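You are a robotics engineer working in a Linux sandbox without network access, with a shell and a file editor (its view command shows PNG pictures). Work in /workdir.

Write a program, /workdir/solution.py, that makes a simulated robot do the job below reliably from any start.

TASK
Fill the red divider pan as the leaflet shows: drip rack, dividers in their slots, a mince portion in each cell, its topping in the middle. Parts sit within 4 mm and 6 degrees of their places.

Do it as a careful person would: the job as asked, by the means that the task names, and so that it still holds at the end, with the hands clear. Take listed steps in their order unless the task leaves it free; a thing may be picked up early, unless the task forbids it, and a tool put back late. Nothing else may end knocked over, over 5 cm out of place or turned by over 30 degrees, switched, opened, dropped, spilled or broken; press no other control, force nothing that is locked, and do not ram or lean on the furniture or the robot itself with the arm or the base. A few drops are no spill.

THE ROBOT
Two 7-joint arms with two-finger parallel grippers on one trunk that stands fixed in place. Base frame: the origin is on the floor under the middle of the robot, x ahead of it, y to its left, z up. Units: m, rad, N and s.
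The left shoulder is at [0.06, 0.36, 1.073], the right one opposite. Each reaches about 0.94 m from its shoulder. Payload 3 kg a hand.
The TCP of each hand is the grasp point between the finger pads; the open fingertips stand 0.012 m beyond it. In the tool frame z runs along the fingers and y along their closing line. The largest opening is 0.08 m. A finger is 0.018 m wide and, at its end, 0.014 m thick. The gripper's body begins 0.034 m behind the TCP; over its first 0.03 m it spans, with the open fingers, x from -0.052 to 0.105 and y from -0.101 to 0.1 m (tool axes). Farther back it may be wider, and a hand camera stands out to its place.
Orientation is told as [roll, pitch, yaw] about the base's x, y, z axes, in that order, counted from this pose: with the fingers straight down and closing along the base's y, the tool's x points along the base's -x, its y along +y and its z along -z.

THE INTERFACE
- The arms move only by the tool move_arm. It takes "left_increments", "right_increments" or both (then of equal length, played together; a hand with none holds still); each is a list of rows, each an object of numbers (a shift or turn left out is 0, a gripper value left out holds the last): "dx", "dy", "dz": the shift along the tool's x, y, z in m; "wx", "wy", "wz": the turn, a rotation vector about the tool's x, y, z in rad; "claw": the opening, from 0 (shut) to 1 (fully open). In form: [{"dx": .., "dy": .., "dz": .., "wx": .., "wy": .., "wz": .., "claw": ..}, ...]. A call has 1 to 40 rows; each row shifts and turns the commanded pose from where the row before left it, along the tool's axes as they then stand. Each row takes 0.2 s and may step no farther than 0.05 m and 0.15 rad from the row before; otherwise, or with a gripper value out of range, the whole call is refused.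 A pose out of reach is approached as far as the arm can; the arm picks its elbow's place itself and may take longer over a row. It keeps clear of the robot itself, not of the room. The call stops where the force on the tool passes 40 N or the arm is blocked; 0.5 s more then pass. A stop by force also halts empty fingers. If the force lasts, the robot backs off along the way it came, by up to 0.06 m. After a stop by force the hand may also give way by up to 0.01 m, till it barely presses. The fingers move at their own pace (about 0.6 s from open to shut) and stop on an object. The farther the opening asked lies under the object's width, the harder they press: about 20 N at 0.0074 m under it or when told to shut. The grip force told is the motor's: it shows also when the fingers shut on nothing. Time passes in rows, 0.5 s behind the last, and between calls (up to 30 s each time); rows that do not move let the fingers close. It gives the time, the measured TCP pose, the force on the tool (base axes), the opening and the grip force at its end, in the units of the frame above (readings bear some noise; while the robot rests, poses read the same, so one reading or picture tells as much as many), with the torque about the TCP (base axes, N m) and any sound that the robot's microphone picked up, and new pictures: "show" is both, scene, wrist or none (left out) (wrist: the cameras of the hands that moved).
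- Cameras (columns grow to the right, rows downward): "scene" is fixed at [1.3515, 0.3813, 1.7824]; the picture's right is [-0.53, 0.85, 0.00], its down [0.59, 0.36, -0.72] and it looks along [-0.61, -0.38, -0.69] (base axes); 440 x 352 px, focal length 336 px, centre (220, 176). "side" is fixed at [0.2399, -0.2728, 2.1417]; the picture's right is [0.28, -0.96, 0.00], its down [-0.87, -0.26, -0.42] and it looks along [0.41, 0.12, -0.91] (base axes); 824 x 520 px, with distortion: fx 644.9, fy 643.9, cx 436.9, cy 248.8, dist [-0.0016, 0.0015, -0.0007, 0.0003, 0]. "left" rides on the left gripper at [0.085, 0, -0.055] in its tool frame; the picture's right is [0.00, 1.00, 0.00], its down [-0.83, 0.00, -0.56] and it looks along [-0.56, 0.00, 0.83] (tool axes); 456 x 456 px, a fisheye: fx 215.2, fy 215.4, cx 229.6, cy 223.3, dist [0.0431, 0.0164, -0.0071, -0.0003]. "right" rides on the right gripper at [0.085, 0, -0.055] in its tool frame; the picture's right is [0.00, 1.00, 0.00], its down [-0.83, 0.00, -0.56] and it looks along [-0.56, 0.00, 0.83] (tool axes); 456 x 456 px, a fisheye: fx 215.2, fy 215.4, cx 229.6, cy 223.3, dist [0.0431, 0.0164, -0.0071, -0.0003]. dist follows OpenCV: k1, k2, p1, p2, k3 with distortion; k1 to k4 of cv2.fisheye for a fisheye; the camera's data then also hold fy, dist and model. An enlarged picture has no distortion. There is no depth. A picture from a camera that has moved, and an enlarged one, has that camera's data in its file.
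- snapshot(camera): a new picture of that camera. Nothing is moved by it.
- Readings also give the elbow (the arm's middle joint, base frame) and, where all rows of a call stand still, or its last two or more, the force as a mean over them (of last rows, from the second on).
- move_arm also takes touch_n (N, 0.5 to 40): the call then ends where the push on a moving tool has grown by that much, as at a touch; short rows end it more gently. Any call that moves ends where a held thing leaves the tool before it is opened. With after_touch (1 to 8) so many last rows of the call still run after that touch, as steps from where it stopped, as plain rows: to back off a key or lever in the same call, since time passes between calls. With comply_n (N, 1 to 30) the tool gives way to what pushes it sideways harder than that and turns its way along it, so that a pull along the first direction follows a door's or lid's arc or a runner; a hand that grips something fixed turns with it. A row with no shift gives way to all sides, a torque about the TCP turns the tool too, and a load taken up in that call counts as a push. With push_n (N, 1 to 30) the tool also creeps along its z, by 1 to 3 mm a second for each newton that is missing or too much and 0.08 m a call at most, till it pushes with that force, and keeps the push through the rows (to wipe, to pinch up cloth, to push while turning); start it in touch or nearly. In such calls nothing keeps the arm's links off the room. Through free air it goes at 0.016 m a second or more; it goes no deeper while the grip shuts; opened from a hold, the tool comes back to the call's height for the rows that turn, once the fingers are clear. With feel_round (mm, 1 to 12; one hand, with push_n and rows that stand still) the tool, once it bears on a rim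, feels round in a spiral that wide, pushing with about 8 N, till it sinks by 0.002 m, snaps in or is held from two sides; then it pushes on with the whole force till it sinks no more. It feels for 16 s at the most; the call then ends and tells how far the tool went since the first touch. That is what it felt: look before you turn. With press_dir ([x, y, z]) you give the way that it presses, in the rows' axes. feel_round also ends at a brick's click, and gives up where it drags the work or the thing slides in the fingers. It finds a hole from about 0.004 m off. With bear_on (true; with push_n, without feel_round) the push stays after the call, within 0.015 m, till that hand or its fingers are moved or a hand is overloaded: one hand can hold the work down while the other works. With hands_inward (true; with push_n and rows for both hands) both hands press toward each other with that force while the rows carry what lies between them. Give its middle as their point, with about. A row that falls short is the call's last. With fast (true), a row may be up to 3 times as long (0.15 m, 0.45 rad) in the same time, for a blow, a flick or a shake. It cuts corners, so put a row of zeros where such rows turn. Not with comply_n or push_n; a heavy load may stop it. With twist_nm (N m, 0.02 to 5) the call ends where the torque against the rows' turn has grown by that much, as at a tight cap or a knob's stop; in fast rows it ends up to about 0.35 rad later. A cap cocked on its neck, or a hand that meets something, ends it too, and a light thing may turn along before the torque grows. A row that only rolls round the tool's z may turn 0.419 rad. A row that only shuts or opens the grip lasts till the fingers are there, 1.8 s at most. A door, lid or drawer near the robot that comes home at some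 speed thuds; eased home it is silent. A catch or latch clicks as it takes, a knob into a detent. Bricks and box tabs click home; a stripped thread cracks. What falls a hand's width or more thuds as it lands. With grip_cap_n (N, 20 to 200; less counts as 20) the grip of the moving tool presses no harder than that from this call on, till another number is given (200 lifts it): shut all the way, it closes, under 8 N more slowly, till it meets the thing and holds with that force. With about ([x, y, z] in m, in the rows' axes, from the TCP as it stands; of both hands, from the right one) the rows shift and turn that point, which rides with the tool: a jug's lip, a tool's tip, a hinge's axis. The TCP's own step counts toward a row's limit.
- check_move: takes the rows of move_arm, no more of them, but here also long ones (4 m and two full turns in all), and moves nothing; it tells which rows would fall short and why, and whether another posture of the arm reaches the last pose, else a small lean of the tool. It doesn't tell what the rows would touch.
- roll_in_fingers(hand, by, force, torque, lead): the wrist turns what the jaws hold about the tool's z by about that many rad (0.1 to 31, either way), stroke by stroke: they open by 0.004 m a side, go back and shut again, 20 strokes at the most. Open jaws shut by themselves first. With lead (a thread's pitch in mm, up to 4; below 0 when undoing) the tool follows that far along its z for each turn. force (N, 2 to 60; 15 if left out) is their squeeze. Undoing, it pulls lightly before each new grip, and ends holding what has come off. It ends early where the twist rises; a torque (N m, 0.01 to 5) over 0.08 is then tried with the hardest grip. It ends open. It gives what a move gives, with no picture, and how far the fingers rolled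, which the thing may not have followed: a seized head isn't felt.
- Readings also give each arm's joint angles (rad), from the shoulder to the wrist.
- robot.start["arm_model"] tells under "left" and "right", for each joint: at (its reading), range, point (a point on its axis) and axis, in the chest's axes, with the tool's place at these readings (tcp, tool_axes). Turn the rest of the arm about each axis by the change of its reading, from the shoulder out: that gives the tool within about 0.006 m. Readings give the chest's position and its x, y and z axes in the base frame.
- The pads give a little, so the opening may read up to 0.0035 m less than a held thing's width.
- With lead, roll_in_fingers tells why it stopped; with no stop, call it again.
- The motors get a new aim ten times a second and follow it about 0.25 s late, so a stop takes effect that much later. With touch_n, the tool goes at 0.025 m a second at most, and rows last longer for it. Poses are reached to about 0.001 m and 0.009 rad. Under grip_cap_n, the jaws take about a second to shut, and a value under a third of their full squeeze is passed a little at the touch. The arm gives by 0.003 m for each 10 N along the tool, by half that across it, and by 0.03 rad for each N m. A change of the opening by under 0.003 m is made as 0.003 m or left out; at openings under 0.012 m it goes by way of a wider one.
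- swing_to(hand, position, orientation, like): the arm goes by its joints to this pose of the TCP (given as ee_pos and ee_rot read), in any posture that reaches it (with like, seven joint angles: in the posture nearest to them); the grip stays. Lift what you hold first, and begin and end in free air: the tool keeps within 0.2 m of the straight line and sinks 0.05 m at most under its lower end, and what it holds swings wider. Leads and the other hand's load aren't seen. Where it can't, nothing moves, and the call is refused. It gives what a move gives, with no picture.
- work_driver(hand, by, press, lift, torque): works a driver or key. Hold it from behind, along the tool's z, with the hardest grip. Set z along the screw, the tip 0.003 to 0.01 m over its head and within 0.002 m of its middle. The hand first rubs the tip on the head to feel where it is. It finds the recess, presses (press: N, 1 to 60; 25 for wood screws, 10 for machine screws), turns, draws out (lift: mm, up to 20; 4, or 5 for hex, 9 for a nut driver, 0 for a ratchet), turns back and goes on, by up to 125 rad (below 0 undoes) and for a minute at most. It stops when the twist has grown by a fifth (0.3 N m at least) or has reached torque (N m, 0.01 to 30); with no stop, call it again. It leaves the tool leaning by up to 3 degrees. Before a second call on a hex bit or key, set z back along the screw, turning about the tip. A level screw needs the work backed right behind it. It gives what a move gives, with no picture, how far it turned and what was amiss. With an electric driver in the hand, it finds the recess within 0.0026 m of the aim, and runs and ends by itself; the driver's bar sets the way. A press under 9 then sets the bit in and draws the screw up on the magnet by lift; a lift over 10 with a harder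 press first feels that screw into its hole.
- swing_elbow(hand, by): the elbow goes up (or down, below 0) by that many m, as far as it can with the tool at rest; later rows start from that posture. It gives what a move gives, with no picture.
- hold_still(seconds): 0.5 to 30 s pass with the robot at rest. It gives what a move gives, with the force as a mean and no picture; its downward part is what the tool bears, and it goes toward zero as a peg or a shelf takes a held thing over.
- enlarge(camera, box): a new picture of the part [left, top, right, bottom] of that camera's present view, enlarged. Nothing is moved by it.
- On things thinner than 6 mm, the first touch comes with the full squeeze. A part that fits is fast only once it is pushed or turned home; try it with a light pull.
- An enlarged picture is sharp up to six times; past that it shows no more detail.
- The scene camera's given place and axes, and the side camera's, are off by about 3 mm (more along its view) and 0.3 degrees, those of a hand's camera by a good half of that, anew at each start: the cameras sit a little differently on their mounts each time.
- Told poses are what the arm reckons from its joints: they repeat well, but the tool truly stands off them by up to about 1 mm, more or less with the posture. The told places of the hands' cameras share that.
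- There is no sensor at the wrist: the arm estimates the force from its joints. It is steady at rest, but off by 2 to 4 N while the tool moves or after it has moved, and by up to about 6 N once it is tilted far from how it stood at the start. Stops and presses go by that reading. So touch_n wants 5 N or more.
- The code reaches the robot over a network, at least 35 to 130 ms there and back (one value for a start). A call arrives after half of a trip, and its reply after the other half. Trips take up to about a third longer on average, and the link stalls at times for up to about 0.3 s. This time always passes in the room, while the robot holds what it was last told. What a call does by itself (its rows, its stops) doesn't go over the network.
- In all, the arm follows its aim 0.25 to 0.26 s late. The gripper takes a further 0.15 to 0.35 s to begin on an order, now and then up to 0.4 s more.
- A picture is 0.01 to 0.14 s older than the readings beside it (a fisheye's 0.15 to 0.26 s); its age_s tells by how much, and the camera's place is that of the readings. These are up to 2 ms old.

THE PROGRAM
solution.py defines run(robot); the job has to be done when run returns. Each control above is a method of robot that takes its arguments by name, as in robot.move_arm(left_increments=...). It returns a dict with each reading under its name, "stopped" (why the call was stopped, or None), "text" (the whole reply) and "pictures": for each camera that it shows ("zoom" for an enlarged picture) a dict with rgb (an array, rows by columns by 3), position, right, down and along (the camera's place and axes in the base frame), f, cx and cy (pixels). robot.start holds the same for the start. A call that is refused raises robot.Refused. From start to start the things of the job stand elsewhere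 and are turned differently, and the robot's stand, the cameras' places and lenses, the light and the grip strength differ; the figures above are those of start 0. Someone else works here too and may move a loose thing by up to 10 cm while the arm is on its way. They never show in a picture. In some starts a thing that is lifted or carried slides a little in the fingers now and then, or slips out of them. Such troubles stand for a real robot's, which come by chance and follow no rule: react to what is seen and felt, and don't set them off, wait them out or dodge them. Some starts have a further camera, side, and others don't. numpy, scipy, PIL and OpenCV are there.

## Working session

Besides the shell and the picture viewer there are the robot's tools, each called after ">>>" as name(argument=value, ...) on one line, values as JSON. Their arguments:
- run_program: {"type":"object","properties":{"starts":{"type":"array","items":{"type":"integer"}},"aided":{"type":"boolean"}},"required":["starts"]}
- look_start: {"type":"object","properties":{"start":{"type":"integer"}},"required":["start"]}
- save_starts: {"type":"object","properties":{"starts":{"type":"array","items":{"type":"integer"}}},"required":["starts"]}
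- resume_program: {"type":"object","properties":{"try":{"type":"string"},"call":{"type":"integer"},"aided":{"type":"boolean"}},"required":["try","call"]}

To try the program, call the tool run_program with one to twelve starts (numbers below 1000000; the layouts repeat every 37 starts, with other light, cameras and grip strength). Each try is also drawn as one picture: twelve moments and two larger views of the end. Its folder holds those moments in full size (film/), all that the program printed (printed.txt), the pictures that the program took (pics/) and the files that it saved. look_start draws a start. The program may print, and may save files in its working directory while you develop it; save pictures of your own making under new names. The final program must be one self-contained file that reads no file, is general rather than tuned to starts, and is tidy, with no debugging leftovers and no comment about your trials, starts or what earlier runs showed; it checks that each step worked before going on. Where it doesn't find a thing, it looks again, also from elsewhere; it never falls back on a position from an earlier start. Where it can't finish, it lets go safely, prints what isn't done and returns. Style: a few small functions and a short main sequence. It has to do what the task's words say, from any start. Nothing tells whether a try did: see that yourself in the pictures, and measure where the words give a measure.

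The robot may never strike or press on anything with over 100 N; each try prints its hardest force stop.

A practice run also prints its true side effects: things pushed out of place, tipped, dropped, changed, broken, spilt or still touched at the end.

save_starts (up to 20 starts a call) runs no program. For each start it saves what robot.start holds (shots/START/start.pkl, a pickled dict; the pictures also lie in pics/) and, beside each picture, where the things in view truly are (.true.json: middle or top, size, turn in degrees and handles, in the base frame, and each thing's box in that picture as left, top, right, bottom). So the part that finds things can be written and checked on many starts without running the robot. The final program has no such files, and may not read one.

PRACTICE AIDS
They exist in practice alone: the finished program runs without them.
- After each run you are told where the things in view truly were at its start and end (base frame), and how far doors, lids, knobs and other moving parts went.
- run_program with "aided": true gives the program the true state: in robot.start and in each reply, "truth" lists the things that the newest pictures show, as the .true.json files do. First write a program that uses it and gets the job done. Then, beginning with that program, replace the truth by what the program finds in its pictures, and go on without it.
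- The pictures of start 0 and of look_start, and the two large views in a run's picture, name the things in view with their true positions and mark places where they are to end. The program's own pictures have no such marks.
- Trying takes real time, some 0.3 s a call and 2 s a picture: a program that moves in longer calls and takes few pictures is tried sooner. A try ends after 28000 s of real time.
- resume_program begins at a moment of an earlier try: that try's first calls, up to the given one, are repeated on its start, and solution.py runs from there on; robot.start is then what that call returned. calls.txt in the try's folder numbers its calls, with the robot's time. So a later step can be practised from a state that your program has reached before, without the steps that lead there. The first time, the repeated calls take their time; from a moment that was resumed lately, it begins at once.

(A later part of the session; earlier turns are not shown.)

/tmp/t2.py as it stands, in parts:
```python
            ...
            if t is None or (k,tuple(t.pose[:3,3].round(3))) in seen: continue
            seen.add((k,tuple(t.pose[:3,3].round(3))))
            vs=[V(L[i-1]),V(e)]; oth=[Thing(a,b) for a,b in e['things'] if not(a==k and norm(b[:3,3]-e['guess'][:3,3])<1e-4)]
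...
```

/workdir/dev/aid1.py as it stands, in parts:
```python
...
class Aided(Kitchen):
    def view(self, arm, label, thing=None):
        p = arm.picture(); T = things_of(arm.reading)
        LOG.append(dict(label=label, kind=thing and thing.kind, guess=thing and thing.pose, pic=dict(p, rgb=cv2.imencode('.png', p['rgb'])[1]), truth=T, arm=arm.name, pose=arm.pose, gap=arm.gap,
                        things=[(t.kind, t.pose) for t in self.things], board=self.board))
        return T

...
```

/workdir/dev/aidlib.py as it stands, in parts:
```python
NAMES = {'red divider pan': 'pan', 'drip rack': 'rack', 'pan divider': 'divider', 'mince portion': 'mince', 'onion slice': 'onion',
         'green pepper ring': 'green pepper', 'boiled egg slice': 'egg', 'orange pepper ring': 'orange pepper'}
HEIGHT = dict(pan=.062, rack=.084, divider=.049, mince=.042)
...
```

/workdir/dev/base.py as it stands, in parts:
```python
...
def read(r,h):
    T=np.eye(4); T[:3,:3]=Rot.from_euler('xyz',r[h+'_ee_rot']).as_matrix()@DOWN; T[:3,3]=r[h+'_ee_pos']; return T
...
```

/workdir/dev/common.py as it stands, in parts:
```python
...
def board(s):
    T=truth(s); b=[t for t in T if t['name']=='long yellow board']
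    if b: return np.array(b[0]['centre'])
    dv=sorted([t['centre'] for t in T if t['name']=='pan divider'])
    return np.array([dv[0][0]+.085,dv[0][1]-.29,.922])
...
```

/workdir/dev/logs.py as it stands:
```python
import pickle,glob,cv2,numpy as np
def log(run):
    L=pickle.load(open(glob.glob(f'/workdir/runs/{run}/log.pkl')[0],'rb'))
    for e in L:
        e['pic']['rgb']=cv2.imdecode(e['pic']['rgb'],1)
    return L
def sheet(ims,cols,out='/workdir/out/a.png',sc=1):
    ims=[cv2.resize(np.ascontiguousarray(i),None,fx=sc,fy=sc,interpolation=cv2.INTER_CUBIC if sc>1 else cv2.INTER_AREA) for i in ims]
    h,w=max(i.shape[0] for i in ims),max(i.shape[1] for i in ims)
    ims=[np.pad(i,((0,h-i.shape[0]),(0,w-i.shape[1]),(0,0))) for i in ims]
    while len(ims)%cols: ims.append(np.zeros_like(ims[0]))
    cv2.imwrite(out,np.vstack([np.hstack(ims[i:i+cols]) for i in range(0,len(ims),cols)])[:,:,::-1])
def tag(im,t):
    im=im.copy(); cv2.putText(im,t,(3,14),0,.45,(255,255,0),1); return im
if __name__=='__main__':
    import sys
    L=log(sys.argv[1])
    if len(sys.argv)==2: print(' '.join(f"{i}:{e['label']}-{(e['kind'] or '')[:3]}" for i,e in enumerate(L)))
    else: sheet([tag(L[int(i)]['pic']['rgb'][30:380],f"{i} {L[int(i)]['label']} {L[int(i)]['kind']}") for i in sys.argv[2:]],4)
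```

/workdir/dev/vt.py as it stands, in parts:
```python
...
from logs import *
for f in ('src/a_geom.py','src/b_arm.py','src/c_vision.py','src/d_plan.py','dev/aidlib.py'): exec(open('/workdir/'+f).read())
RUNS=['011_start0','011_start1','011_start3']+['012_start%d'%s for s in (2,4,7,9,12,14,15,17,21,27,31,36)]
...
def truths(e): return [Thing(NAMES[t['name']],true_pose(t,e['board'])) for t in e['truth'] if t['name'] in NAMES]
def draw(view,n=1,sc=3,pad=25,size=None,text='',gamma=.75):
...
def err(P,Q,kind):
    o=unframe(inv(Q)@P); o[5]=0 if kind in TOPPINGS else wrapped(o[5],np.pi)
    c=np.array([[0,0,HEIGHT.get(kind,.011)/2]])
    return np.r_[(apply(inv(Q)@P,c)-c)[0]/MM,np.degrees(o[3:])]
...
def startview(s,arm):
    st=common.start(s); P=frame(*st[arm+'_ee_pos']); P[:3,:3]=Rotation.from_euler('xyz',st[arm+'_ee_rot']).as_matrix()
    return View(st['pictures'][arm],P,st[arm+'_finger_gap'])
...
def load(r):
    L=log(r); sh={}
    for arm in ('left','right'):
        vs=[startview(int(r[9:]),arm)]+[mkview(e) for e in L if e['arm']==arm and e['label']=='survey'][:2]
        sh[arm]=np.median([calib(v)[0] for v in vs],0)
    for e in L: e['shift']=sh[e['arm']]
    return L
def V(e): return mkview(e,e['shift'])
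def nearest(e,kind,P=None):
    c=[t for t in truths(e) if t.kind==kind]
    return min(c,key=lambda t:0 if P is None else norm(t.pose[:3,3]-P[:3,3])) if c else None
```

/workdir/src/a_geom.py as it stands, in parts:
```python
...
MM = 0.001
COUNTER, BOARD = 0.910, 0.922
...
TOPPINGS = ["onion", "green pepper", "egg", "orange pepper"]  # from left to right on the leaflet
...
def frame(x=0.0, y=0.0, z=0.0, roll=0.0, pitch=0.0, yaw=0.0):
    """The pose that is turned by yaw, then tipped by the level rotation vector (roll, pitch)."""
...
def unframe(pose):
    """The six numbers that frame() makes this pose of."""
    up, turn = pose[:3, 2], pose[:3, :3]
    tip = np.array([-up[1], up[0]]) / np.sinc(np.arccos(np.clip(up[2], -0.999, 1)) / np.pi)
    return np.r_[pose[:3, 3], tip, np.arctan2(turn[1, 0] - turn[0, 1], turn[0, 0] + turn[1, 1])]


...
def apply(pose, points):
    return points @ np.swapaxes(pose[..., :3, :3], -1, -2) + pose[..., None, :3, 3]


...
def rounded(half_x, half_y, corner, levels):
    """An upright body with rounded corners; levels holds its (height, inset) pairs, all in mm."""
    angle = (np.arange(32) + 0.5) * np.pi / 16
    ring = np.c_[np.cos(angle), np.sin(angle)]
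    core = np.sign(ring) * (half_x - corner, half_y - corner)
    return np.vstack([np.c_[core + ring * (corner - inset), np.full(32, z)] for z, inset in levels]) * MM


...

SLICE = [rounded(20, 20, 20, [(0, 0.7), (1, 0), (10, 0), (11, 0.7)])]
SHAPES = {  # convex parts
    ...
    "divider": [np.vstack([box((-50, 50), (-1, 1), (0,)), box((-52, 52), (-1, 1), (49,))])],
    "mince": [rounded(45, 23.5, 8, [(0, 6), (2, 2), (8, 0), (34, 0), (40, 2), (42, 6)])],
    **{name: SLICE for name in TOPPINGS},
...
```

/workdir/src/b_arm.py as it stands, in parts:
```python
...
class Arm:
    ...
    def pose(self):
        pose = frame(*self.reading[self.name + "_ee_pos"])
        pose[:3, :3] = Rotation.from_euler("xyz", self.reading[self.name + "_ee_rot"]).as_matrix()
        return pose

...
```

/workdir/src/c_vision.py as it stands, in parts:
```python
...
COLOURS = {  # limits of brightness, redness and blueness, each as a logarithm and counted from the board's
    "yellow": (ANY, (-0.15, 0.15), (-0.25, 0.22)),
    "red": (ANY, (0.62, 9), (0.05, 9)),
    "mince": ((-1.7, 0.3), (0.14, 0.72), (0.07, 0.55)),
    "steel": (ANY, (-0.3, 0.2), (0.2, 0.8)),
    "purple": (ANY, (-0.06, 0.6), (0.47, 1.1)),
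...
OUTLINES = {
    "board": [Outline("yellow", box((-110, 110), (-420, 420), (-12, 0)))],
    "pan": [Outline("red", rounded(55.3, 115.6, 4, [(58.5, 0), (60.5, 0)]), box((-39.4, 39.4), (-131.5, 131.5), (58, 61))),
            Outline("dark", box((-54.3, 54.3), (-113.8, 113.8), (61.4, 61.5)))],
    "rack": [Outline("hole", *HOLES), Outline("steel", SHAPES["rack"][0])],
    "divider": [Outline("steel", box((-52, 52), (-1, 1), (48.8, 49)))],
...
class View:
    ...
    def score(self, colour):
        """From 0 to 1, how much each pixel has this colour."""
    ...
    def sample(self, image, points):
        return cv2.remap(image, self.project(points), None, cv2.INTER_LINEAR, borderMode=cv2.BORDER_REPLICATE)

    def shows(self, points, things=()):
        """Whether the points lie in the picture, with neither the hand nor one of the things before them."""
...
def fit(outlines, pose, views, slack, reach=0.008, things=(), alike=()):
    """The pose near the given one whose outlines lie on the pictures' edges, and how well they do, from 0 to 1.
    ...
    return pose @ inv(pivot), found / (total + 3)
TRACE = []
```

View /workdir/out/a.png

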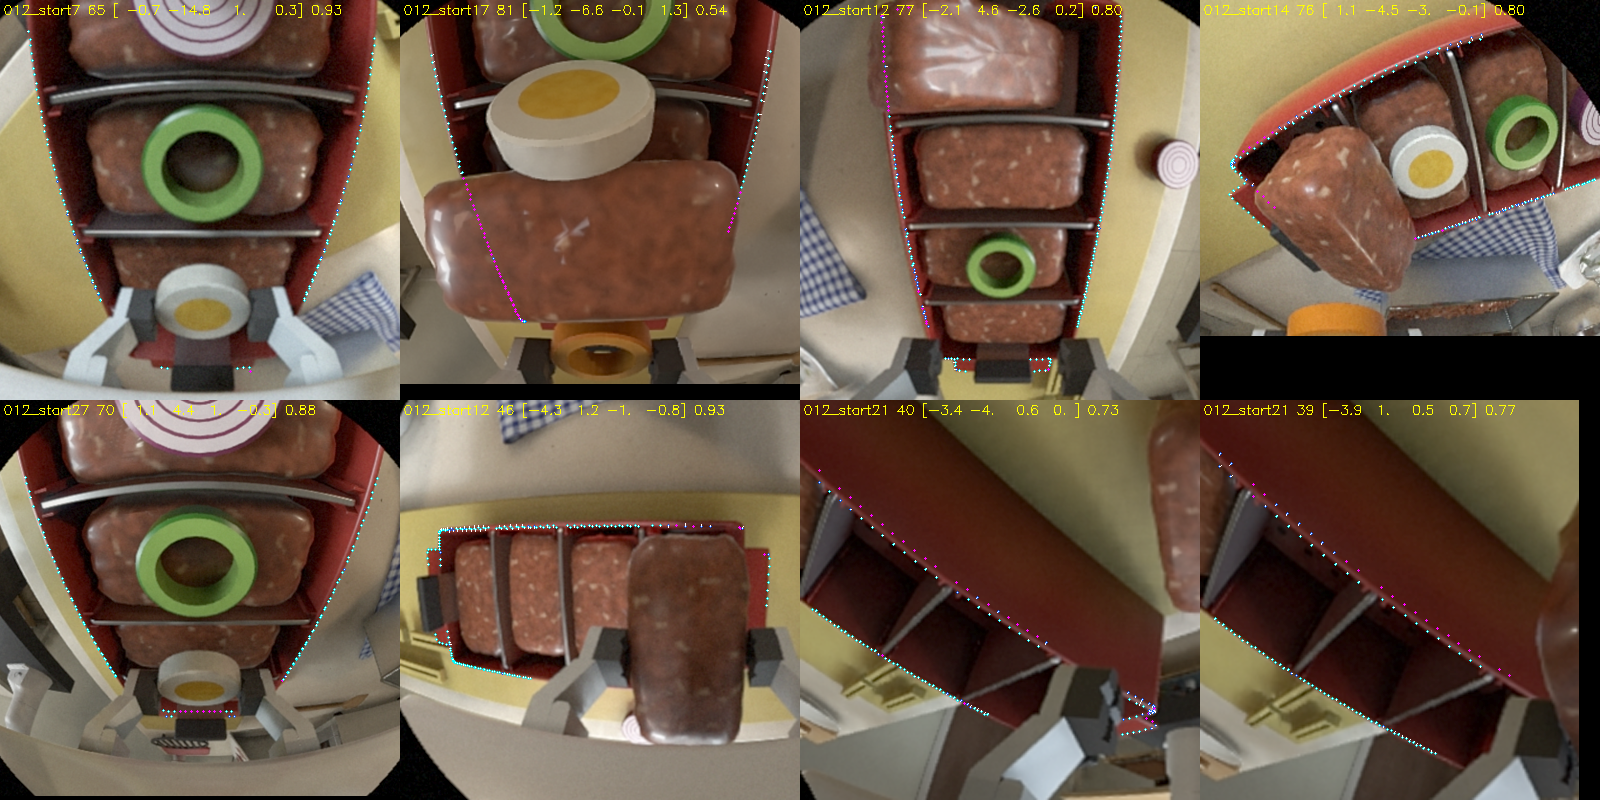

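```bash
cd /workdir && sed -i 's|\.5/q)|.5/(q+.01))|' /tmp/t2.py && python /tmp/t2.py mince,rack,divider
```

```text
('divider', 'flat', '1') 45 [-1.14 -0.82 -0.01  0.    0.01  0.25  0.77] [2.02 0.66 0.05 0.   0.01 0.31 0.08] [8.41 1.93 0.14 0.   0.04 0.99] 0.59
('divider', 'flat', '2') 45 [-1.83 -0.57  0.06  0.    0.05  0.1   0.83] [1.9  0.61 0.17 0.01 0.04 0.26 0.06] [8.76 1.67 0.44 0.01 0.13 0.75] 0.67
('mince', 'flat', '1') 67 [ 1.78 -0.4  -2.84 -0.05  3.5  -0.06  0.75] [3.37 0.9  2.86 1.61 3.88 0.82 0.12] [14.96  2.74 15.54  7.72 10.31  3.1 ] 0.07
('mince', 'flat', '2') 67 [ 0.81 -0.26 -1.48  0.15  1.89 -0.11  0.72] [2.56 0.86 2.14 1.74 2.91 0.54 0.08] [12.74  2.73 13.02  7.6  11.01  1.75] 0.41
('mince', 'lean', '1') 15 [ 16.73  -1.42 -18.69  -7.39 -21.99  -0.07   0.44] [18.15  9.44 20.47 14.12 25.56  3.92  0.32] [42.29 35.3  46.93 49.9  60.   10.33] 0.0
('mince', 'lean', '2') 15 [ 16.71  -1.66 -17.61  -6.79 -22.13   0.14   0.43] [18.62  9.73 19.86 13.1  26.25  3.3   0.27] [44.44 36.75 45.12 47.42 60.    9.19] 0.0
('rack', 'flat', '1') 10 [-2.03 -1.33  2.39 -0.74 -1.17 -0.2   0.83] [6.46 2.05 5.61 1.91 5.4  0.31 0.22] [21.3   7.01 19.07  6.42 17.37  0.92] 0.18
('rack', 'flat', '2') 10 [-1.24 -1.61  1.02 -0.29 -1.56 -0.12  0.81] [4.35 2.89 2.44 0.9  6.32 0.22 0.22] [14.15  9.98  8.15  2.82 20.49  0.47] 0.17
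('rack', 'lean', '1') 6 [-0.24 -0.64  0.81 -0.31  0.77 -0.12  0.8 ] [0.48 0.47 1.09 0.36 0.37 0.33 0.02] [0.89 1.48 2.17 0.57 1.38 0.56] 0.77
('rack', 'lean', '2') 6 [-0.22 -0.57  0.4  -0.17  0.66 -0.05  0.8 ] [0.49 0.51 1.06 0.34 0.38 0.32 0.02] [0.77 1.51 1.94 0.47 1.38 0.61] 0.77
```

View /workdir/out/a.png

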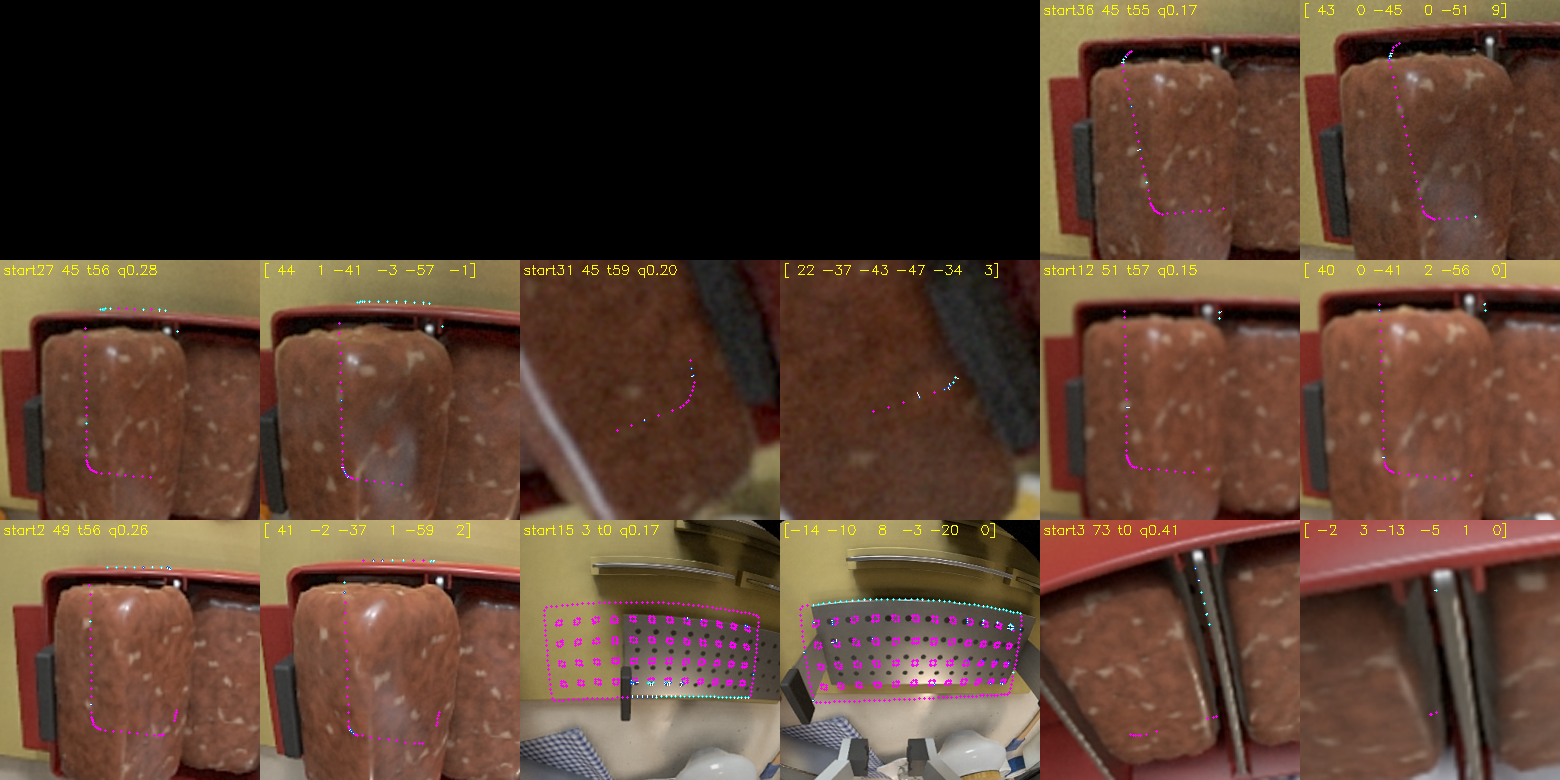

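```bash
cd /workdir && sed -i 's|            seen.add((k,tuple|            if t.pose[2,3]>BOARD+.008 or norm(nearest(L[i-1],k,t.pose).pose[:3,3]-t.pose[:3,3])>.003: continue\n            seen.add((k,tuple|' /tmp/t2.py && python /tmp/t2.py mince,rack,divider
```

```text
('divider', 'flat', '1') 45 [-1.18 -0.82 -0.01  0.    0.01  0.25  0.77] [1.78 0.66 0.05 0.   0.01 0.3  0.07] [7.66 1.88 0.15 0.   0.05 0.89] 0.61
('divider', 'flat', '2') 45 [-1.85 -0.57  0.06  0.    0.05  0.09  0.83] [1.84 0.61 0.16 0.01 0.04 0.25 0.06] [8.69 1.67 0.39 0.01 0.13 0.74] 0.68
('mince', 'flat', '1') 66 [ 2.18 -0.34 -2.6   0.22  4.16 -0.06  0.77] [2.66 0.86 2.14 1.58 3.56 0.7  0.06] [ 7.81  2.85 10.43  6.75 10.75  3.2 ] 0.65
('mince', 'flat', '2') 66 [ 1.13 -0.34 -1.36  0.18  2.49 -0.1   0.73] [1.78 0.76 1.67 1.37 2.44 0.5  0.07] [ 6.07  2.46  8.46  5.69 10.56  1.44] 0.6
('mince', 'lean', '1') 8 [ 0.55  1.43 -0.21 -4.77  0.48 -0.46  0.65] [2.65 3.74 1.3  8.4  3.14 1.97 0.26] [ 5.35 10.94  2.28 19.75  6.58  3.58] 0.0
('mince', 'lean', '2') 8 [ 0.6   1.36 -0.53 -4.69  0.52 -0.1   0.58] [2.77 3.7  1.27 8.37 3.31 1.72 0.23] [ 5.1  10.94  2.28 19.75  7.7   2.89] 0.0
('rack', 'flat', '1') 10 [ 0.04 -0.72  0.55 -0.12  0.66 -0.13  0.9 ] [0.74 0.79 0.72 0.23 0.21 0.19 0.03] [1.44 2.18 1.87 0.44 0.93 0.42] 0.83
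('rack', 'flat', '2') 10 [ 0.13 -0.68  0.27 -0.02  0.58 -0.1   0.89] [0.68 0.76 0.56 0.3  0.33 0.19 0.04] [1.45 2.17 1.05 0.74 1.06 0.39] 0.83
('rack', 'lean', '1') 6 [-0.24 -0.64  0.81 -0.31  0.77 -0.12  0.8 ] [0.49 0.47 1.09 0.36 0.36 0.33 0.02] [0.89 1.48 2.18 0.57 1.37 0.57] 0.77
('rack', 'lean', '2') 6 [-0.21 -0.57  0.4  -0.17  0.66 -0.05  0.8 ] [0.49 0.51 1.06 0.34 0.38 0.32 0.02] [0.76 1.51 1.93 0.47 1.38 0.61] 0.77
```

View /workdir/out/a.png

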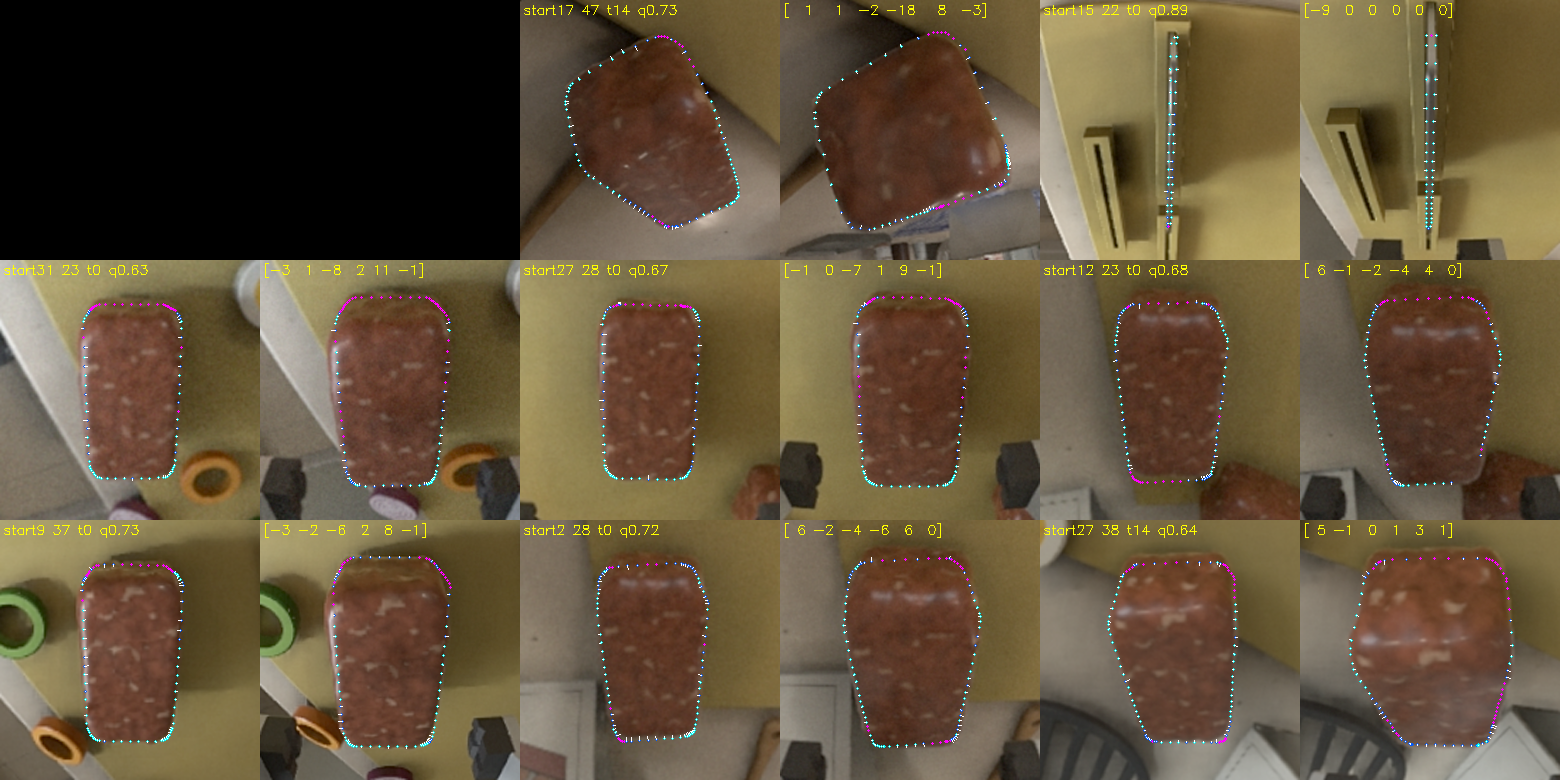

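```bash
cd /workdir && cat > /tmp/t3.py <<'E'
exec(open('/workdir/dev/vt.py').read())
import collections; E_=collections.defaultdict(list); rng=np.random.default_rng(0); bad=[]
kinds=sys.argv[1].split(',')
if len(sys.argv)>2: exec(sys.argv[2])
for r in RUNS:
    L=load(r)
    for i,e in enumerate(L):
        if e['label'] in('held0.07','held0.068') and L[i-1]['label']!=e['label'] and (e['kind'] in kinds or 'top' in kinds and e['kind'] in TOPPINGS):
            k=e['kind']; t=nearest(e,k,e['pose'])
            j=max(j for j in range(i) if L[j]['label']=='pre'); 
            c=apply(inv(e['pose'])@t.pose,np.array([[0,0,HEIGHT.get(k,.011)/2]]))[0]
            if norm(c)>(.03 if k!='rack' else .13) or abs(c[1])>.004 and k!='rack': continue
            # level thing, turned with the hand
            hy=e['pose'][:3,1]; yaw=np.arctan2(hy[1],hy[0])-np.pi/2
            H=HEIGHT.get(k,.011)/2; cw=apply(e['pose'],c[None])[0]
            Pt=frame(*cw,yaw=yaw)@frame(z=-H); tilt=np.degrees(norm(unframe(t.pose)[3:5]))
            P0=Pt@frame(rng.normal(0,.002),0,rng.normal(0,.002))
            v=V(e); oth=[o for o in truths(e) if o.kind==k=='mince' and norm(o.pose[:3,3]-t.pose[:3,3])>.001]
            free={'rack':(3,1,3,2,2,1),'divider':(3,.5,2,.5,2,.5),'mince':(4,.7,4,2,3,2)}.get(k,(3,.7,3,2,6,.01))
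            TRACE.clear(); P,q=fit(OUTLINES[k],P0,[v],free,.004,alike=oth)
            x=err(P,Pt,k); E_[k,tilt>2].append(np.r_[x,q])
            b=max(abs(x[:3]).max()/2.5,abs(x[3:]).max()/5,.5/(q+.01))
            bad.append((b,cv2.resize(draw(v,len(OUTLINES[k]),size=300,text=f"{r[9:]} {i} t{tilt:.0f} q{q:.2f} {x.round().astype(int)}"),(300,300))))
for k,v in sorted(E_.items()): v=np.array(v); print(k,len(v),v.mean(0),v.std(0),abs(v).max(0)[:6],v[:,-1].min().round(2))
bad.sort(key=lambda b:-b[0]); sheet([b[1] for b in bad[:15]],5)
E
python /tmp/t3.py mince,rack,top
```

```text
('egg', np.False_) 14 [-0.96 -0.02 -0.09  0.01  0.27  0.    0.78] [1.03 0.7  0.69 0.14 0.81 0.   0.11] [2.2  1.6  1.28 0.37 2.56 0.  ] 0.52
('egg', np.True_) 1 [ 0.76  0.21  0.51 -0.2  19.8   0.    0.78] [0. 0. 0. 0. 0. 0. 0.] [ 0.76  0.21  0.51  0.2  19.8   0.  ] 0.78
('green pepper', np.False_) 14 [ 0.75 -0.22 -1.02  0.07  0.25  0.    0.79] [1.26 0.4  1.15 0.3  1.72 0.   0.13] [2.69 0.8  3.42 0.96 4.49 0.  ] 0.36
('mince', np.False_) 54 [ 1.81 -0.02 -1.32  0.29  0.4  -0.1   0.66] [2.13 0.62 1.36 0.95 1.86 1.36 0.11] [6.91 1.44 5.23 2.27 5.84 2.82] 0.38
('mince', np.True_) 12 [ 3.28  0.32 -1.84 -1.42  0.08  1.03  0.59] [3.95 0.96 1.88 3.5  2.04 2.89 0.12] [11.53  1.95  5.68  6.87  4.56  5.69] 0.31
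('onion', np.False_) 11 [ 0.91 -0.07  1.06  0.03  0.09  0.    0.54] [3.23 0.23 2.53 0.36 6.66 0.   0.19] [ 6.04  0.56  7.09  0.68 17.94  0.  ] 0.23
('onion', np.True_) 2 [-1.24 -0.67 -4.39 -0.4   4.3   0.    0.53] [1.64 0.58 1.24 0.29 5.14 0.   0.18] [2.88 1.25 5.63 0.69 9.44 0.  ] 0.35
('orange pepper', np.False_) 14 [ 0.34 -0.13 -0.38 -0.23  2.16  0.    0.75] [2.07 0.6  0.99 0.45 4.65 0.   0.12] [ 6.81  0.98  2.03  0.86 15.85  0.  ] 0.44
('orange pepper', np.True_) 1 [ 1.32  0.05 -1.84  1.11 -3.41  0.    0.84] [0. 0. 0. 0. 0. 0. 0.] [1.32 0.05 1.84 1.11 3.41 0.  ] 0.84
('rack', np.False_) 15 [-0.64 -0.63  0.56 -0.26  0.63  0.08  0.83] [0.74 0.64 0.69 0.29 0.32 0.13 0.05] [1.67 1.87 1.53 0.62 1.28 0.28] 0.74
```

View /workdir/out/a.png

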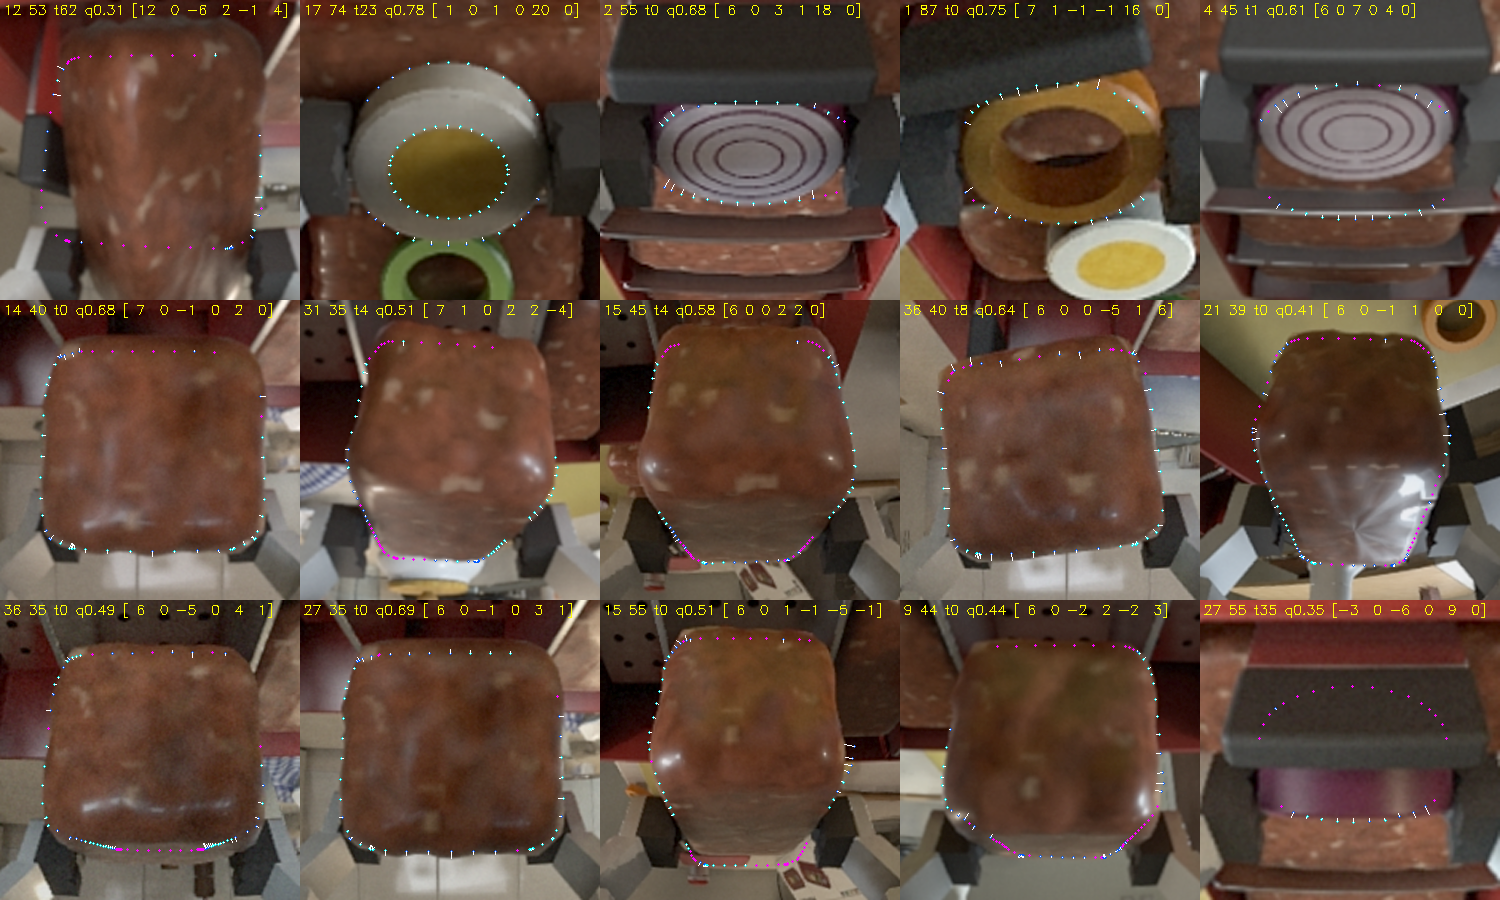

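```bash
cd /workdir && cat > /tmp/t4.py <<'E'
exec(open('/workdir/dev/vt.py').read())
import collections,pickle; D=collections.defaultdict(list)
COLOURS['mince']=((-1.7,.3),(.12,.72),(-.1,.55))
for r in RUNS:
    L=load(r)
    for i,e in enumerate(L):
        k=e['kind']
        if e['label'] in('held0.097','held0.095','hover','pre') and L[i-1]['label']!=e['label'] and (k=='mince' or k in TOPPINGS):
            t=nearest(e,k,e['pose'] if e['label'][0:4]=='held' else e['guess'])
            if t is None or norm(unframe(t.pose)[3:5])>.001: continue
            v=V(e); oth=[o for o in truths(e) if norm(o.pose[:3,3]-t.pose[:3,3])>.001]
            TRACE.clear(); fit(OUTLINES[k][:1],t.pose,[v],(.001,)*6,.003,things=oth,alike=[o for o in oth if o.kind==k])
            if not TRACE: continue
            tr=TRACE[0]; n=tr[2]@t.pose[:3,:3]
            D[k,e['label'][:4]=='held']+=list(np.c_[n,((tr[5]*n).sum(1)+tr[3])/MM,tr[4]*tr[6],tr[3]/MM][tr[4]>.2])
from scipy.optimize import least_squares
def sup(p,n):
    hx,hy,z0,z1,rc,rb,rt=p; a=abs(n); h=np.hypot(n[:,0],n[:,1]); r=np.where(n[:,2]>0,rt,rb)
    return a[:,0]*(hx-rc)+a[:,1]*(hy-rc)+h*(rc-r)+np.where(n[:,2]>0,z1-rt,z0+rb)*n[:,2]+r
for k,v in D.items():
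    v=np.array(v)
    if k[0]=='mince':
        s=least_squares(lambda p:np.r_[(sup(p,v[:,:3])-v[:,3]),(p[2:4]-(0,42))*1],[45,23.5,0,42,8,6,6],loss='cauchy',f_scale=.8); print(k,len(v),s.x,np.median(abs(s.fun)),np.median(abs(v[:,5])))
    else:
        f=lambda p:sup((p[0],p[0],p[1],p[2],p[0],p[3],p[3]),v[:,:3])-v[:,3]
        s=least_squares(f,[20,0,11,1],loss='cauchy',f_scale=.8); print(k,len(v),s.x,np.median(abs(s.fun)))
print({t['name']:t['size'] for e in L for t in e['truth'] if t['name'] in NAMES})
E
python /tmp/t4.py
```

```text
('mince', False) 11614 [44.39 23.39  3.34 42.27 11.11  1.54  9.29] 0.6339750754988174 0.9906177252531052
('mince', True) 2738 [44.47 22.62  0.45 40.84 10.64  4.58  5.24] 0.7956673925907509 1.1367440678179266
('onion', False) 1082 [19.04 -2.23 11.87  1.95] 0.5434443705965304
('onion', True) 195 [19.21  0.68 10.08 -1.54] 0.593722417672673
('green pepper', False) 854 [20.1   1.66  9.29 -0.92] 0.7760579068633149
('orange pepper', False) 740 [19.96  0.04  9.83  0.42] 0.8399574458005734
('egg', False) 741 [19.22  2.8   8.22 -4.94] 0.7605246568830246
('egg', True) 199 [20.45 -1.77 11.32  3.74] 0.39559850978210775
('orange pepper', True) 178 [19.85 -1.39  9.69  1.11] 0.5138750589799432
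('green pepper', True) 205 [20.25 -0.77  9.89  1.69] 0.6485690638610357
{'red divider pan': [0.264, 0.112, 0.062], 'drip rack': [0.224, 0.093, 0.084], 'pan divider': [0.104, 0.002, 0.049], 'mince portion': [0.047, 0.09, 0.042], 'onion slice': [0.04, 0.04, 0.011], 'green pepper ring': [0.04, 0.038, 0.011], 'boiled egg slice': [0.04, 0.04, 0.011], 'orange pepper ring': [0.04, 0.038, 0.011]}
```

```bash
cd /workdir && grep -h SLID runs/01[12]_*/notes.txt | awk '{$1="";print}' | uniq | cut -c1-60 | paste - - | head -50; python - <<'E'
s=open('src/a_geom.py').read()
s=s.replace('rounded(45, 23.5, 8, [(0, 6), (2, 2), (8, 0), (34, 0), (40, 2), (42, 6)])','rounded(44.4, 23, 11, [(0, 3), (1, 1), (3.5, 0), (34, 0), (38, 1.2), (40.6, 3.7), (41.8, 8)])')
s=s.replace('SLICE = [rounded(20, 20, 20, [(0, 0.7), (1, 0), (10, 0), (11, 0.7)])]','SLICE = [rounded(19.7, 19.7, 19.7, [(0, 0), (10.5, 0)])]')
open('src/a_geom.py','w').write(s)
s=open('src/c_vision.py').read()
s=s.replace('"mince": ((-1.7, 0.3), (0.14, 0.72), (0.07, 0.55))','"mince": ((-1.7, 0.3), (0.12, 0.72), (-0.1, 0.55))')
open('src/c_vision.py','w').write(s)
E
sed -i "s/alike=oth)/alike=oth,things=[o for o in truths(e) if o.kind in ('rack','divider') and k!='rack'])/" /tmp/t3.py; python /tmp/t3.py mince,top
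```

```text
 mince [-1.3 -2.2 -1.1] 19	 mince [ 0.3 0.3 -0.2] 19
 mince [ 0.4 -0.1 -5.6] 0	 mince [ 1.2 -0.9 -5.4] 1
 mince [ 0. -3.2 0.1] 26 0.0467	 mince [0.1 0.6 0.2] 26 0.0467
 mince [-0.5 -1.3 -1.5] 64 0.0502	 mince [ 0.3 0.4 -0.4] 62 0.05
 mince [ 4.3 -0.2 0.1] 0 0.0465	 mince [ 0.3 0.5 -4.4] 1 0.0454
 mince [-0.2 -1. 0.4] 4 0.0456	 mince [-0. 0.4 -0.5] 4 0.0456
 mince [ 4. -0.6 -3.2] 4 0.0465	 mince [-0.8 -0.2 0.2] 4 0.0465
 mince [ 4.4 -2.5 1. ] 17 0.0472	 onion [-0.3 -0.6 1.2] 3 0.039
 onion [ 0.9 -0.2 -0.8] 3 0.039	 egg [0.3 0.1 3. ] 21 0.0392
 mince [-3.8 -0.8 -0. ] 1 0.0476	 mince [-0.4 -0.8 1.1] 4 0.0461
 mince [-0.8 -0.7 -1.8] 3 0.0461	 mince [ 0.6 -3.4 -0.3] 22 0.0473
 mince [-0.5 0.3 -0. ] 22 0.0473	 mince [ 0.3 -0.2 0.6] 5 0.0458
 onion [-0.5 -0.7 0.8] 35 0.0382	 mince [-0.4 0.2 -2.1] 4 0.0458
 mince [-0.8 -0.3 0. ] 4 0.0458	 mince [-19.9 -8.4 -61. ] 50 0.0447
 mince [ 3.9 -0.1 -2. ] 5 0.0461	 mince [ 0. 1.2 -2.8] 0 0.0456
 orange pepper [0.6 0.1 2.8] 4 0.0358	 orange pepper [-0.2 0. -0. ] 4 0.0358
('egg', np.False_) 14 [-0.24 -0.   -0.42  0.03  0.16  0.    0.78] [1.06 0.7  0.79 0.16 1.69 0.   0.11] [1.75 1.65 2.23 0.32 5.41 0.  ] 0.56
('egg', np.True_) 1 [ 1.    0.22 -0.2  -0.19 19.21  0.    0.76] [0. 0. 0. 0. 0. 0. 0.] [ 1.    0.22  0.2   0.19 19.21  0.  ] 0.76
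('green pepper', np.False_) 14 [ 0.73 -0.2  -0.89  0.05 -0.35  0.    0.79] [1.82 0.45 1.07 0.26 1.39 0.   0.13] [3.2  0.97 2.74 0.77 2.7  0.  ] 0.34
('mince', np.False_) 54 [ 0.33 -0.03  0.36  0.3   0.72  0.03  0.73] [1.13 0.67 1.21 0.74 1.39 1.08 0.11] [3.21 1.69 3.04 1.7  5.01 4.2 ] 0.45
('mince', np.True_) 12 [ 1.77  0.19 -0.09 -2.07  0.28  1.01  0.66] [3.71 0.98 0.99 4.25 1.6  2.47 0.13] [13.77  1.87  2.13 10.85  3.52  5.42] 0.38
('onion', np.False_) 11 [-0.42  0.01  0.71 -0.17  0.92  0.    0.57] [1.96 0.26 1.77 0.4  4.42 0.   0.24] [ 4.93  0.47  4.35  1.03 14.13  0.  ] 0.0
('onion', np.True_) 2 [-0.81 -0.65 -3.82 -0.5   6.27  0.    0.65] [0.83 0.6  1.84 0.28 4.31 0.   0.09] [ 1.64  1.25  5.67  0.78 10.58  0.  ] 0.56
('orange pepper', np.False_) 14 [ 0.62 -0.11 -0.63 -0.12  0.32  0.    0.77] [1.09 0.58 0.83 0.56 2.18 0.   0.06] [2.74 0.95 2.09 1.   6.78 0.  ] 0.67
('orange pepper', np.True_) 1 [ 1.66  0.06 -2.14  1.03 -3.96  0.    0.84] [0. 0. 0. 0. 0. 0. 0.] [1.66 0.06 2.14 1.03 3.96 0.  ] 0.84
```

```bash
cd /workdir && python - <<'E'
s=open('src/c_vision.py').read()
s=s.replace('TRACE = []\n','''

def stencil(outline, yaw, cell):
    """The outline from above, as weights on a grid: positive just inside it, negative just outside."""
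    parts = [apply(frame(yaw=yaw), part)[:, 1::-1] / cell for part in outline.parts]
    half = np.ceil(abs(np.vstack(parts)).max(0)).astype(int) + 6
    inside = np.zeros(2 * half[::-1] + 1, np.uint8)
    for part in parts:
        cv2.fillConvexPoly(inside, cv2.convexHull(np.int32((part * 0.99 + half) * 16)), 1, shift=4)
    inner, outer = (cv2.distanceTransform(side, cv2.DIST_L2, 3) for side in (inside, 1 - inside))
    inner, outer = (np.float32((0 < depth) & (depth < 4.5)) for depth in (inner, outer))
    return inner / inner.sum() - outer / outer.sum()


def spot(kind, views, middle, half, level=BOARD):
    """Where such a thing seems to stand, within half of the middle: (likeness, pose) pairs, the likeliest first."""
    cell = 0.005 if kind == "board" else 0.002
    xs, ys = (np.arange(mid - span, mid + span, cell) for mid, span in zip(middle, half))
    yaws = np.radians([0] if kind in TOPPINGS else range(-8, 9, 2) if kind == "board" else
                      range(-90, 90, 10 if kind == "mince" else 3))
    likeness = np.zeros((len(yaws), len(xs), len(ys)), np.float32)
    for outline in OUTLINES[kind]:
        height = level + min(outline.parts[0][:, 2].max(), 0.03 if kind == "mince" else 1)
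        grid = np.stack(np.broadcast_arrays(xs[:, None], ys, height), -1)
        weights = [view.shows(grid.reshape(-1, 3)).reshape(grid.shape[:2])
                   * ((view.eye[2] - height) / norm(grid - view.eye, axis=-1)) ** 12 for view in views]
        plan = sum(weight * view.sample(view.score(outline.colour), grid) for view, weight in zip(views, weights))
        plan = np.float32(plan / (sum(weights) + 1e-9))
        for layer, yaw in zip(likeness, yaws):
            layer += cv2.filter2D(plan, -1, stencil(outline, yaw, cell), borderType=cv2.BORDER_CONSTANT)
    best = likeness.max(0) / len(OUTLINES[kind])
    peaks = np.argwhere((best == cv2.dilate(best, np.ones((13, 13)))) & (best > 0.08))
    found = [(best[i, j], frame(xs[i], ys[j], level, yaw=yaws[likeness[:, i, j].argmax()])) for i, j in peaks]
    return sorted(found, key=lambda pair: -pair[0])
TRACE = []
''')
open('src/c_vision.py','w').write(s)
E
cat > /tmp/t5.py <<'E'
exec(open('/workdir/dev/vt.py').read())
for s in range(37):
    vs=[startview(s,a) for a in('left','right')]; t0=time.time()
    c=spot('board',vs,(.65,.1),(.35,.7)); b=common.board(s)
    P,q=fit(OUTLINES['board'],c[0][1],vs,(10,20,1,.2,.2,2),.012)
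    print(s,round(float(c[0][0]),2),(c[0][1][:2,3]-b[:2])/MM,((P[:2,3]-b[:2])/MM).round(1),np.degrees(unframe(P)[5]).round(1),round(q,2),end=' | ' if s%2==0 else '\n')
print(time.time()-t0)
for r in RUNS:
    L=load(r); vs=[V(e) for e in L[:2]]; T={}
    for e in L[:2]:
        for t in truths(e): T[t.kind,tuple(t.pose[:3,3].round(3))]=t
    out=[]; t0=time.time()
    for k in ['pan','rack','mince']+TOPPINGS:
        c=spot(k,vs,L[0]['board'][:2,3],(.24,.55)); good=[];bad=[]
        for sc,P in c[:8]:
            d=min([norm(t.pose[:2,3]-P[:2,3]) for t in T.values() if t.kind==k]+[1])
            (good if d<.015 else bad).append((sc,d))
        out.append(f"{k[:3]} {len(good)}:{min([g[0] for g in good]+[1]):.2f}/{max([g[0] for g in bad]+[0]):.2f} d{max([g[1] for g in good]+[0])/MM:.0f}")
    print(r[9:],' | '.join(out),round(time.time()-t0,1))
E
python /tmp/t5.py
```

```text
0 0.5 [-5.  0.] [ 0.2 -1.3] 0.0 0.56 | 1 0.59 [ 0. -5.] [ 0.5 -2.9] -0.1 0.71
2 0.52 [0. 0.] [ 1.1 -1.5] 0.3 0.56 | 3 0.59 [0. 0.] [4.1 0.6] -0.2 0.63
4 0.49 [0. 0.] [-0.2 -0. ] -0.2 0.64 | 5 0.51 [0. 0.] [ 2.9 -0.5] -0.3 0.57
6 0.43 [7. 2.] [3.2 0.7] -0.9 0.56 | 7 0.53 [ 0. -5.] [ 0.3 -1. ] -0.1 0.57
8 0.43 [0. 0.] [ 2.9 -0.5] -0.2 0.52 | 9 0.45 [0. 0.] [6.  0.8] 0.0 0.58
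10 0.5 [0. 0.] [ 4.7 -1. ] 0.4 0.54 | 11 0.47 [0. 0.] [2.4 1.1] 0.2 0.48
12 0.49 [0. 0.] [ 0.2 -1.3] -0.4 0.49 | 13 0.49 [-6. -2.] [-2.2 -2.9] 0.0 0.59
14 0.51 [0. 0.] [2.9 0.6] 0.7 0.5 | 15 0.53 [-5.  0.] [0.7 0.9] -0.0 0.66
16 0.52 [5. 0.] [3.4 0.6] 0.0 0.67 | 17 0.46 [0. 0.] [ 0.5 -2. ] 0.3 0.57
18 0.53 [-5.  0.] [2.5 1.5] -0.1 0.61 | 19 0.47 [-5.  0.] [2.4 0.3] 0.5 0.54
20 0.55 [0. 0.] [0.9 1.7] 0.1 0.58 | 21 0.5 [0. 0.] [ 2.1 -0.6] 0.4 0.55
22 0.44 [2. 3.] [3.5 1.3] 1.1 0.57 | 23 0.51 [0. 0.] [4.2 0.2] -0.3 0.6
24 0.41 [ 0. 45.] [ 1.8 48.1] -0.1 0.51 | 25 0.51 [0. 0.] [2.4 0.2] 0.0 0.63
26 0.52 [-2.  1.] [1.7 0.8] -0.1 0.6 | 27 0.54 [0. 0.] [ 2.  -1.4] -0.4 0.63
28 0.57 [ 0. -5.] [ 2.  -2.5] -0.3 0.62 | 29 0.52 [0. 0.] [ 1.8 -1.1] 0.2 0.55
30 0.48 [-2. -4.] [-0.4 -2.7] 0.1 0.58 | 31 0.55 [ 0. -5.] [ 1.9 -2.9] -0.0 0.61
32 0.44 [ 1. -5.] [ 1.1 -2.7] 1.2 0.52 | 33 0.52 [0. 0.] [0.4 2.8] -0.2 0.65
34 0.54 [-1. -4.] [ 3.2 -1.8] -0.6 0.62 | 35 0.47 [0. 0.] [ 0.2 -2.2] -0.1 0.58
36 0.51 [0. 0.] [1.9 1.8] 0.1 0.58 | 0.6492757797241211
0 pan 1:0.47/0.27 d1 | rac 1:0.36/0.33 d3 | min 5:0.56/0.38 d10 | oni 1:0.60/0.11 d2 | gre 1:0.86/0.09 d1 | egg 1:0.24/0.41 d0 | ora 1:0.48/0.33 d1 15.4
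1 pan 1:0.53/0.35 d3 | rac 1:0.30/0.27 d6 | min 4:0.48/0.34 d12 | oni 1:0.57/0.12 d2 | gre 1:0.75/0.12 d5 | egg 1:0.42/0.37 d4 | ora 1:0.65/0.24 d8 14.6
3 pan 1:0.52/0.30 d1 | rac 1:0.24/0.25 d2 | min 6:0.48/0.38 d13 | oni 1:0.69/0.16 d3 | gre 1:0.89/0.12 d0 | egg 1:0.21/0.27 d3 | ora 1:0.86/0.46 d3 12.9
2 pan 1:0.46/0.26 d3 | rac 1:0.37/0.34 d3 | min 4:0.47/0.38 d7 | oni 1:0.58/0.16 d2 | gre 1:0.43/0.00 d4 | egg 1:0.62/0.44 d1 | ora 1:0.49/0.31 d8 14.0
4 pan 1:0.29/0.19 d6 | rac 1:0.49/0.44 d3 | min 4:0.48/0.34 d6 | oni 1:0.64/0.13 d2 | gre 1:0.85/0.14 d1 | egg 1:0.50/0.37 d2 | ora 1:0.55/0.36 d1 14.6
7 pan 1:0.46/0.18 d3 | rac 1:0.28/0.25 d3 | min 5:0.47/0.34 d10 | oni 1:0.54/0.24 d6 | gre 1:0.87/0.12 d0 | egg 1:0.22/0.24 d1 | ora 1:0.75/0.25 d1 14.6
9 pan 1:0.36/0.18 d6 | rac 1:0.51/0.46 d3 | min 4:0.48/0.49 d9 | oni 1:0.63/0.20 d1 | gre 1:0.83/0.13 d2 | egg 1:0.25/0.26 d4 | ora 1:0.31/0.24 d4 13.7
12 pan 1:0.46/0.26 d1 | rac 1:0.26/0.26 d4 | min 4:0.50/0.44 d10 | oni 1:0.34/0.18 d3 | gre 1:0.88/0.11 d2 | egg 1:0.38/0.26 d6 | ora 1:0.82/0.33 d1 13.8
14 pan 1:0.42/0.25 d2 | rac 2:0.26/0.28 d14 | min 6:0.45/0.40 d13 | oni 1:0.70/0.22 d3 | gre 1:0.84/0.12 d2 | egg 1:0.68/0.27 d3 | ora 1:0.83/0.32 d3 14.3
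15 pan 1:0.26/0.14 d4 | rac 1:0.53/0.48 d3 | min 7:0.47/0.42 d14 | oni 1:0.70/0.18 d2 | gre 1:0.88/0.13 d3 | egg 1:0.21/0.38 d2 | ora 1:0.81/0.24 d2 15.1
17 pan 1:0.48/0.28 d1 | rac 1:0.50/0.45 d0 | min 5:0.42/0.47 d14 | oni 1:0.67/0.12 d2 | gre 1:0.50/0.09 d2 | egg 1:0.72/0.40 d1 | ora 1:0.85/0.33 d1 13.5
21 pan 1:0.28/0.20 d3 | rac 1:0.42/0.38 d0 | min 4:0.46/0.33 d12 | oni 1:0.17/0.18 d4 | gre 1:0.88/0.11 d1 | egg 1:0.27/0.27 d4 | ora 1:0.83/0.26 d0 14.7
27 pan 1:0.48/0.27 d1 | rac 1:0.50/0.45 d0 | min 5:0.52/0.40 d14 | oni 1:0.71/0.27 d1 | gre 1:0.77/0.00 d6 | egg 1:0.40/0.26 d1 | ora 1:0.64/0.26 d10 14.1
31 pan 1:0.45/0.19 d1 | rac 1:0.38/0.35 d3 | min 5:0.48/0.33 d12 | oni 1:0.33/0.14 d4 | gre 1:0.89/0.13 d2 | egg 1:0.66/0.23 d1 | ora 1:0.86/0.30 d0 14.4
36 pan 1:0.49/0.28 d1 | rac 1:0.55/0.51 d2 | min 6:0.47/0.40 d15 | oni 1:0.61/0.16 d2 | gre 1:0.81/0.15 d1 | egg 1:0.41/0.32 d1 | ora 1:0.77/0.27 d1 13.2
```

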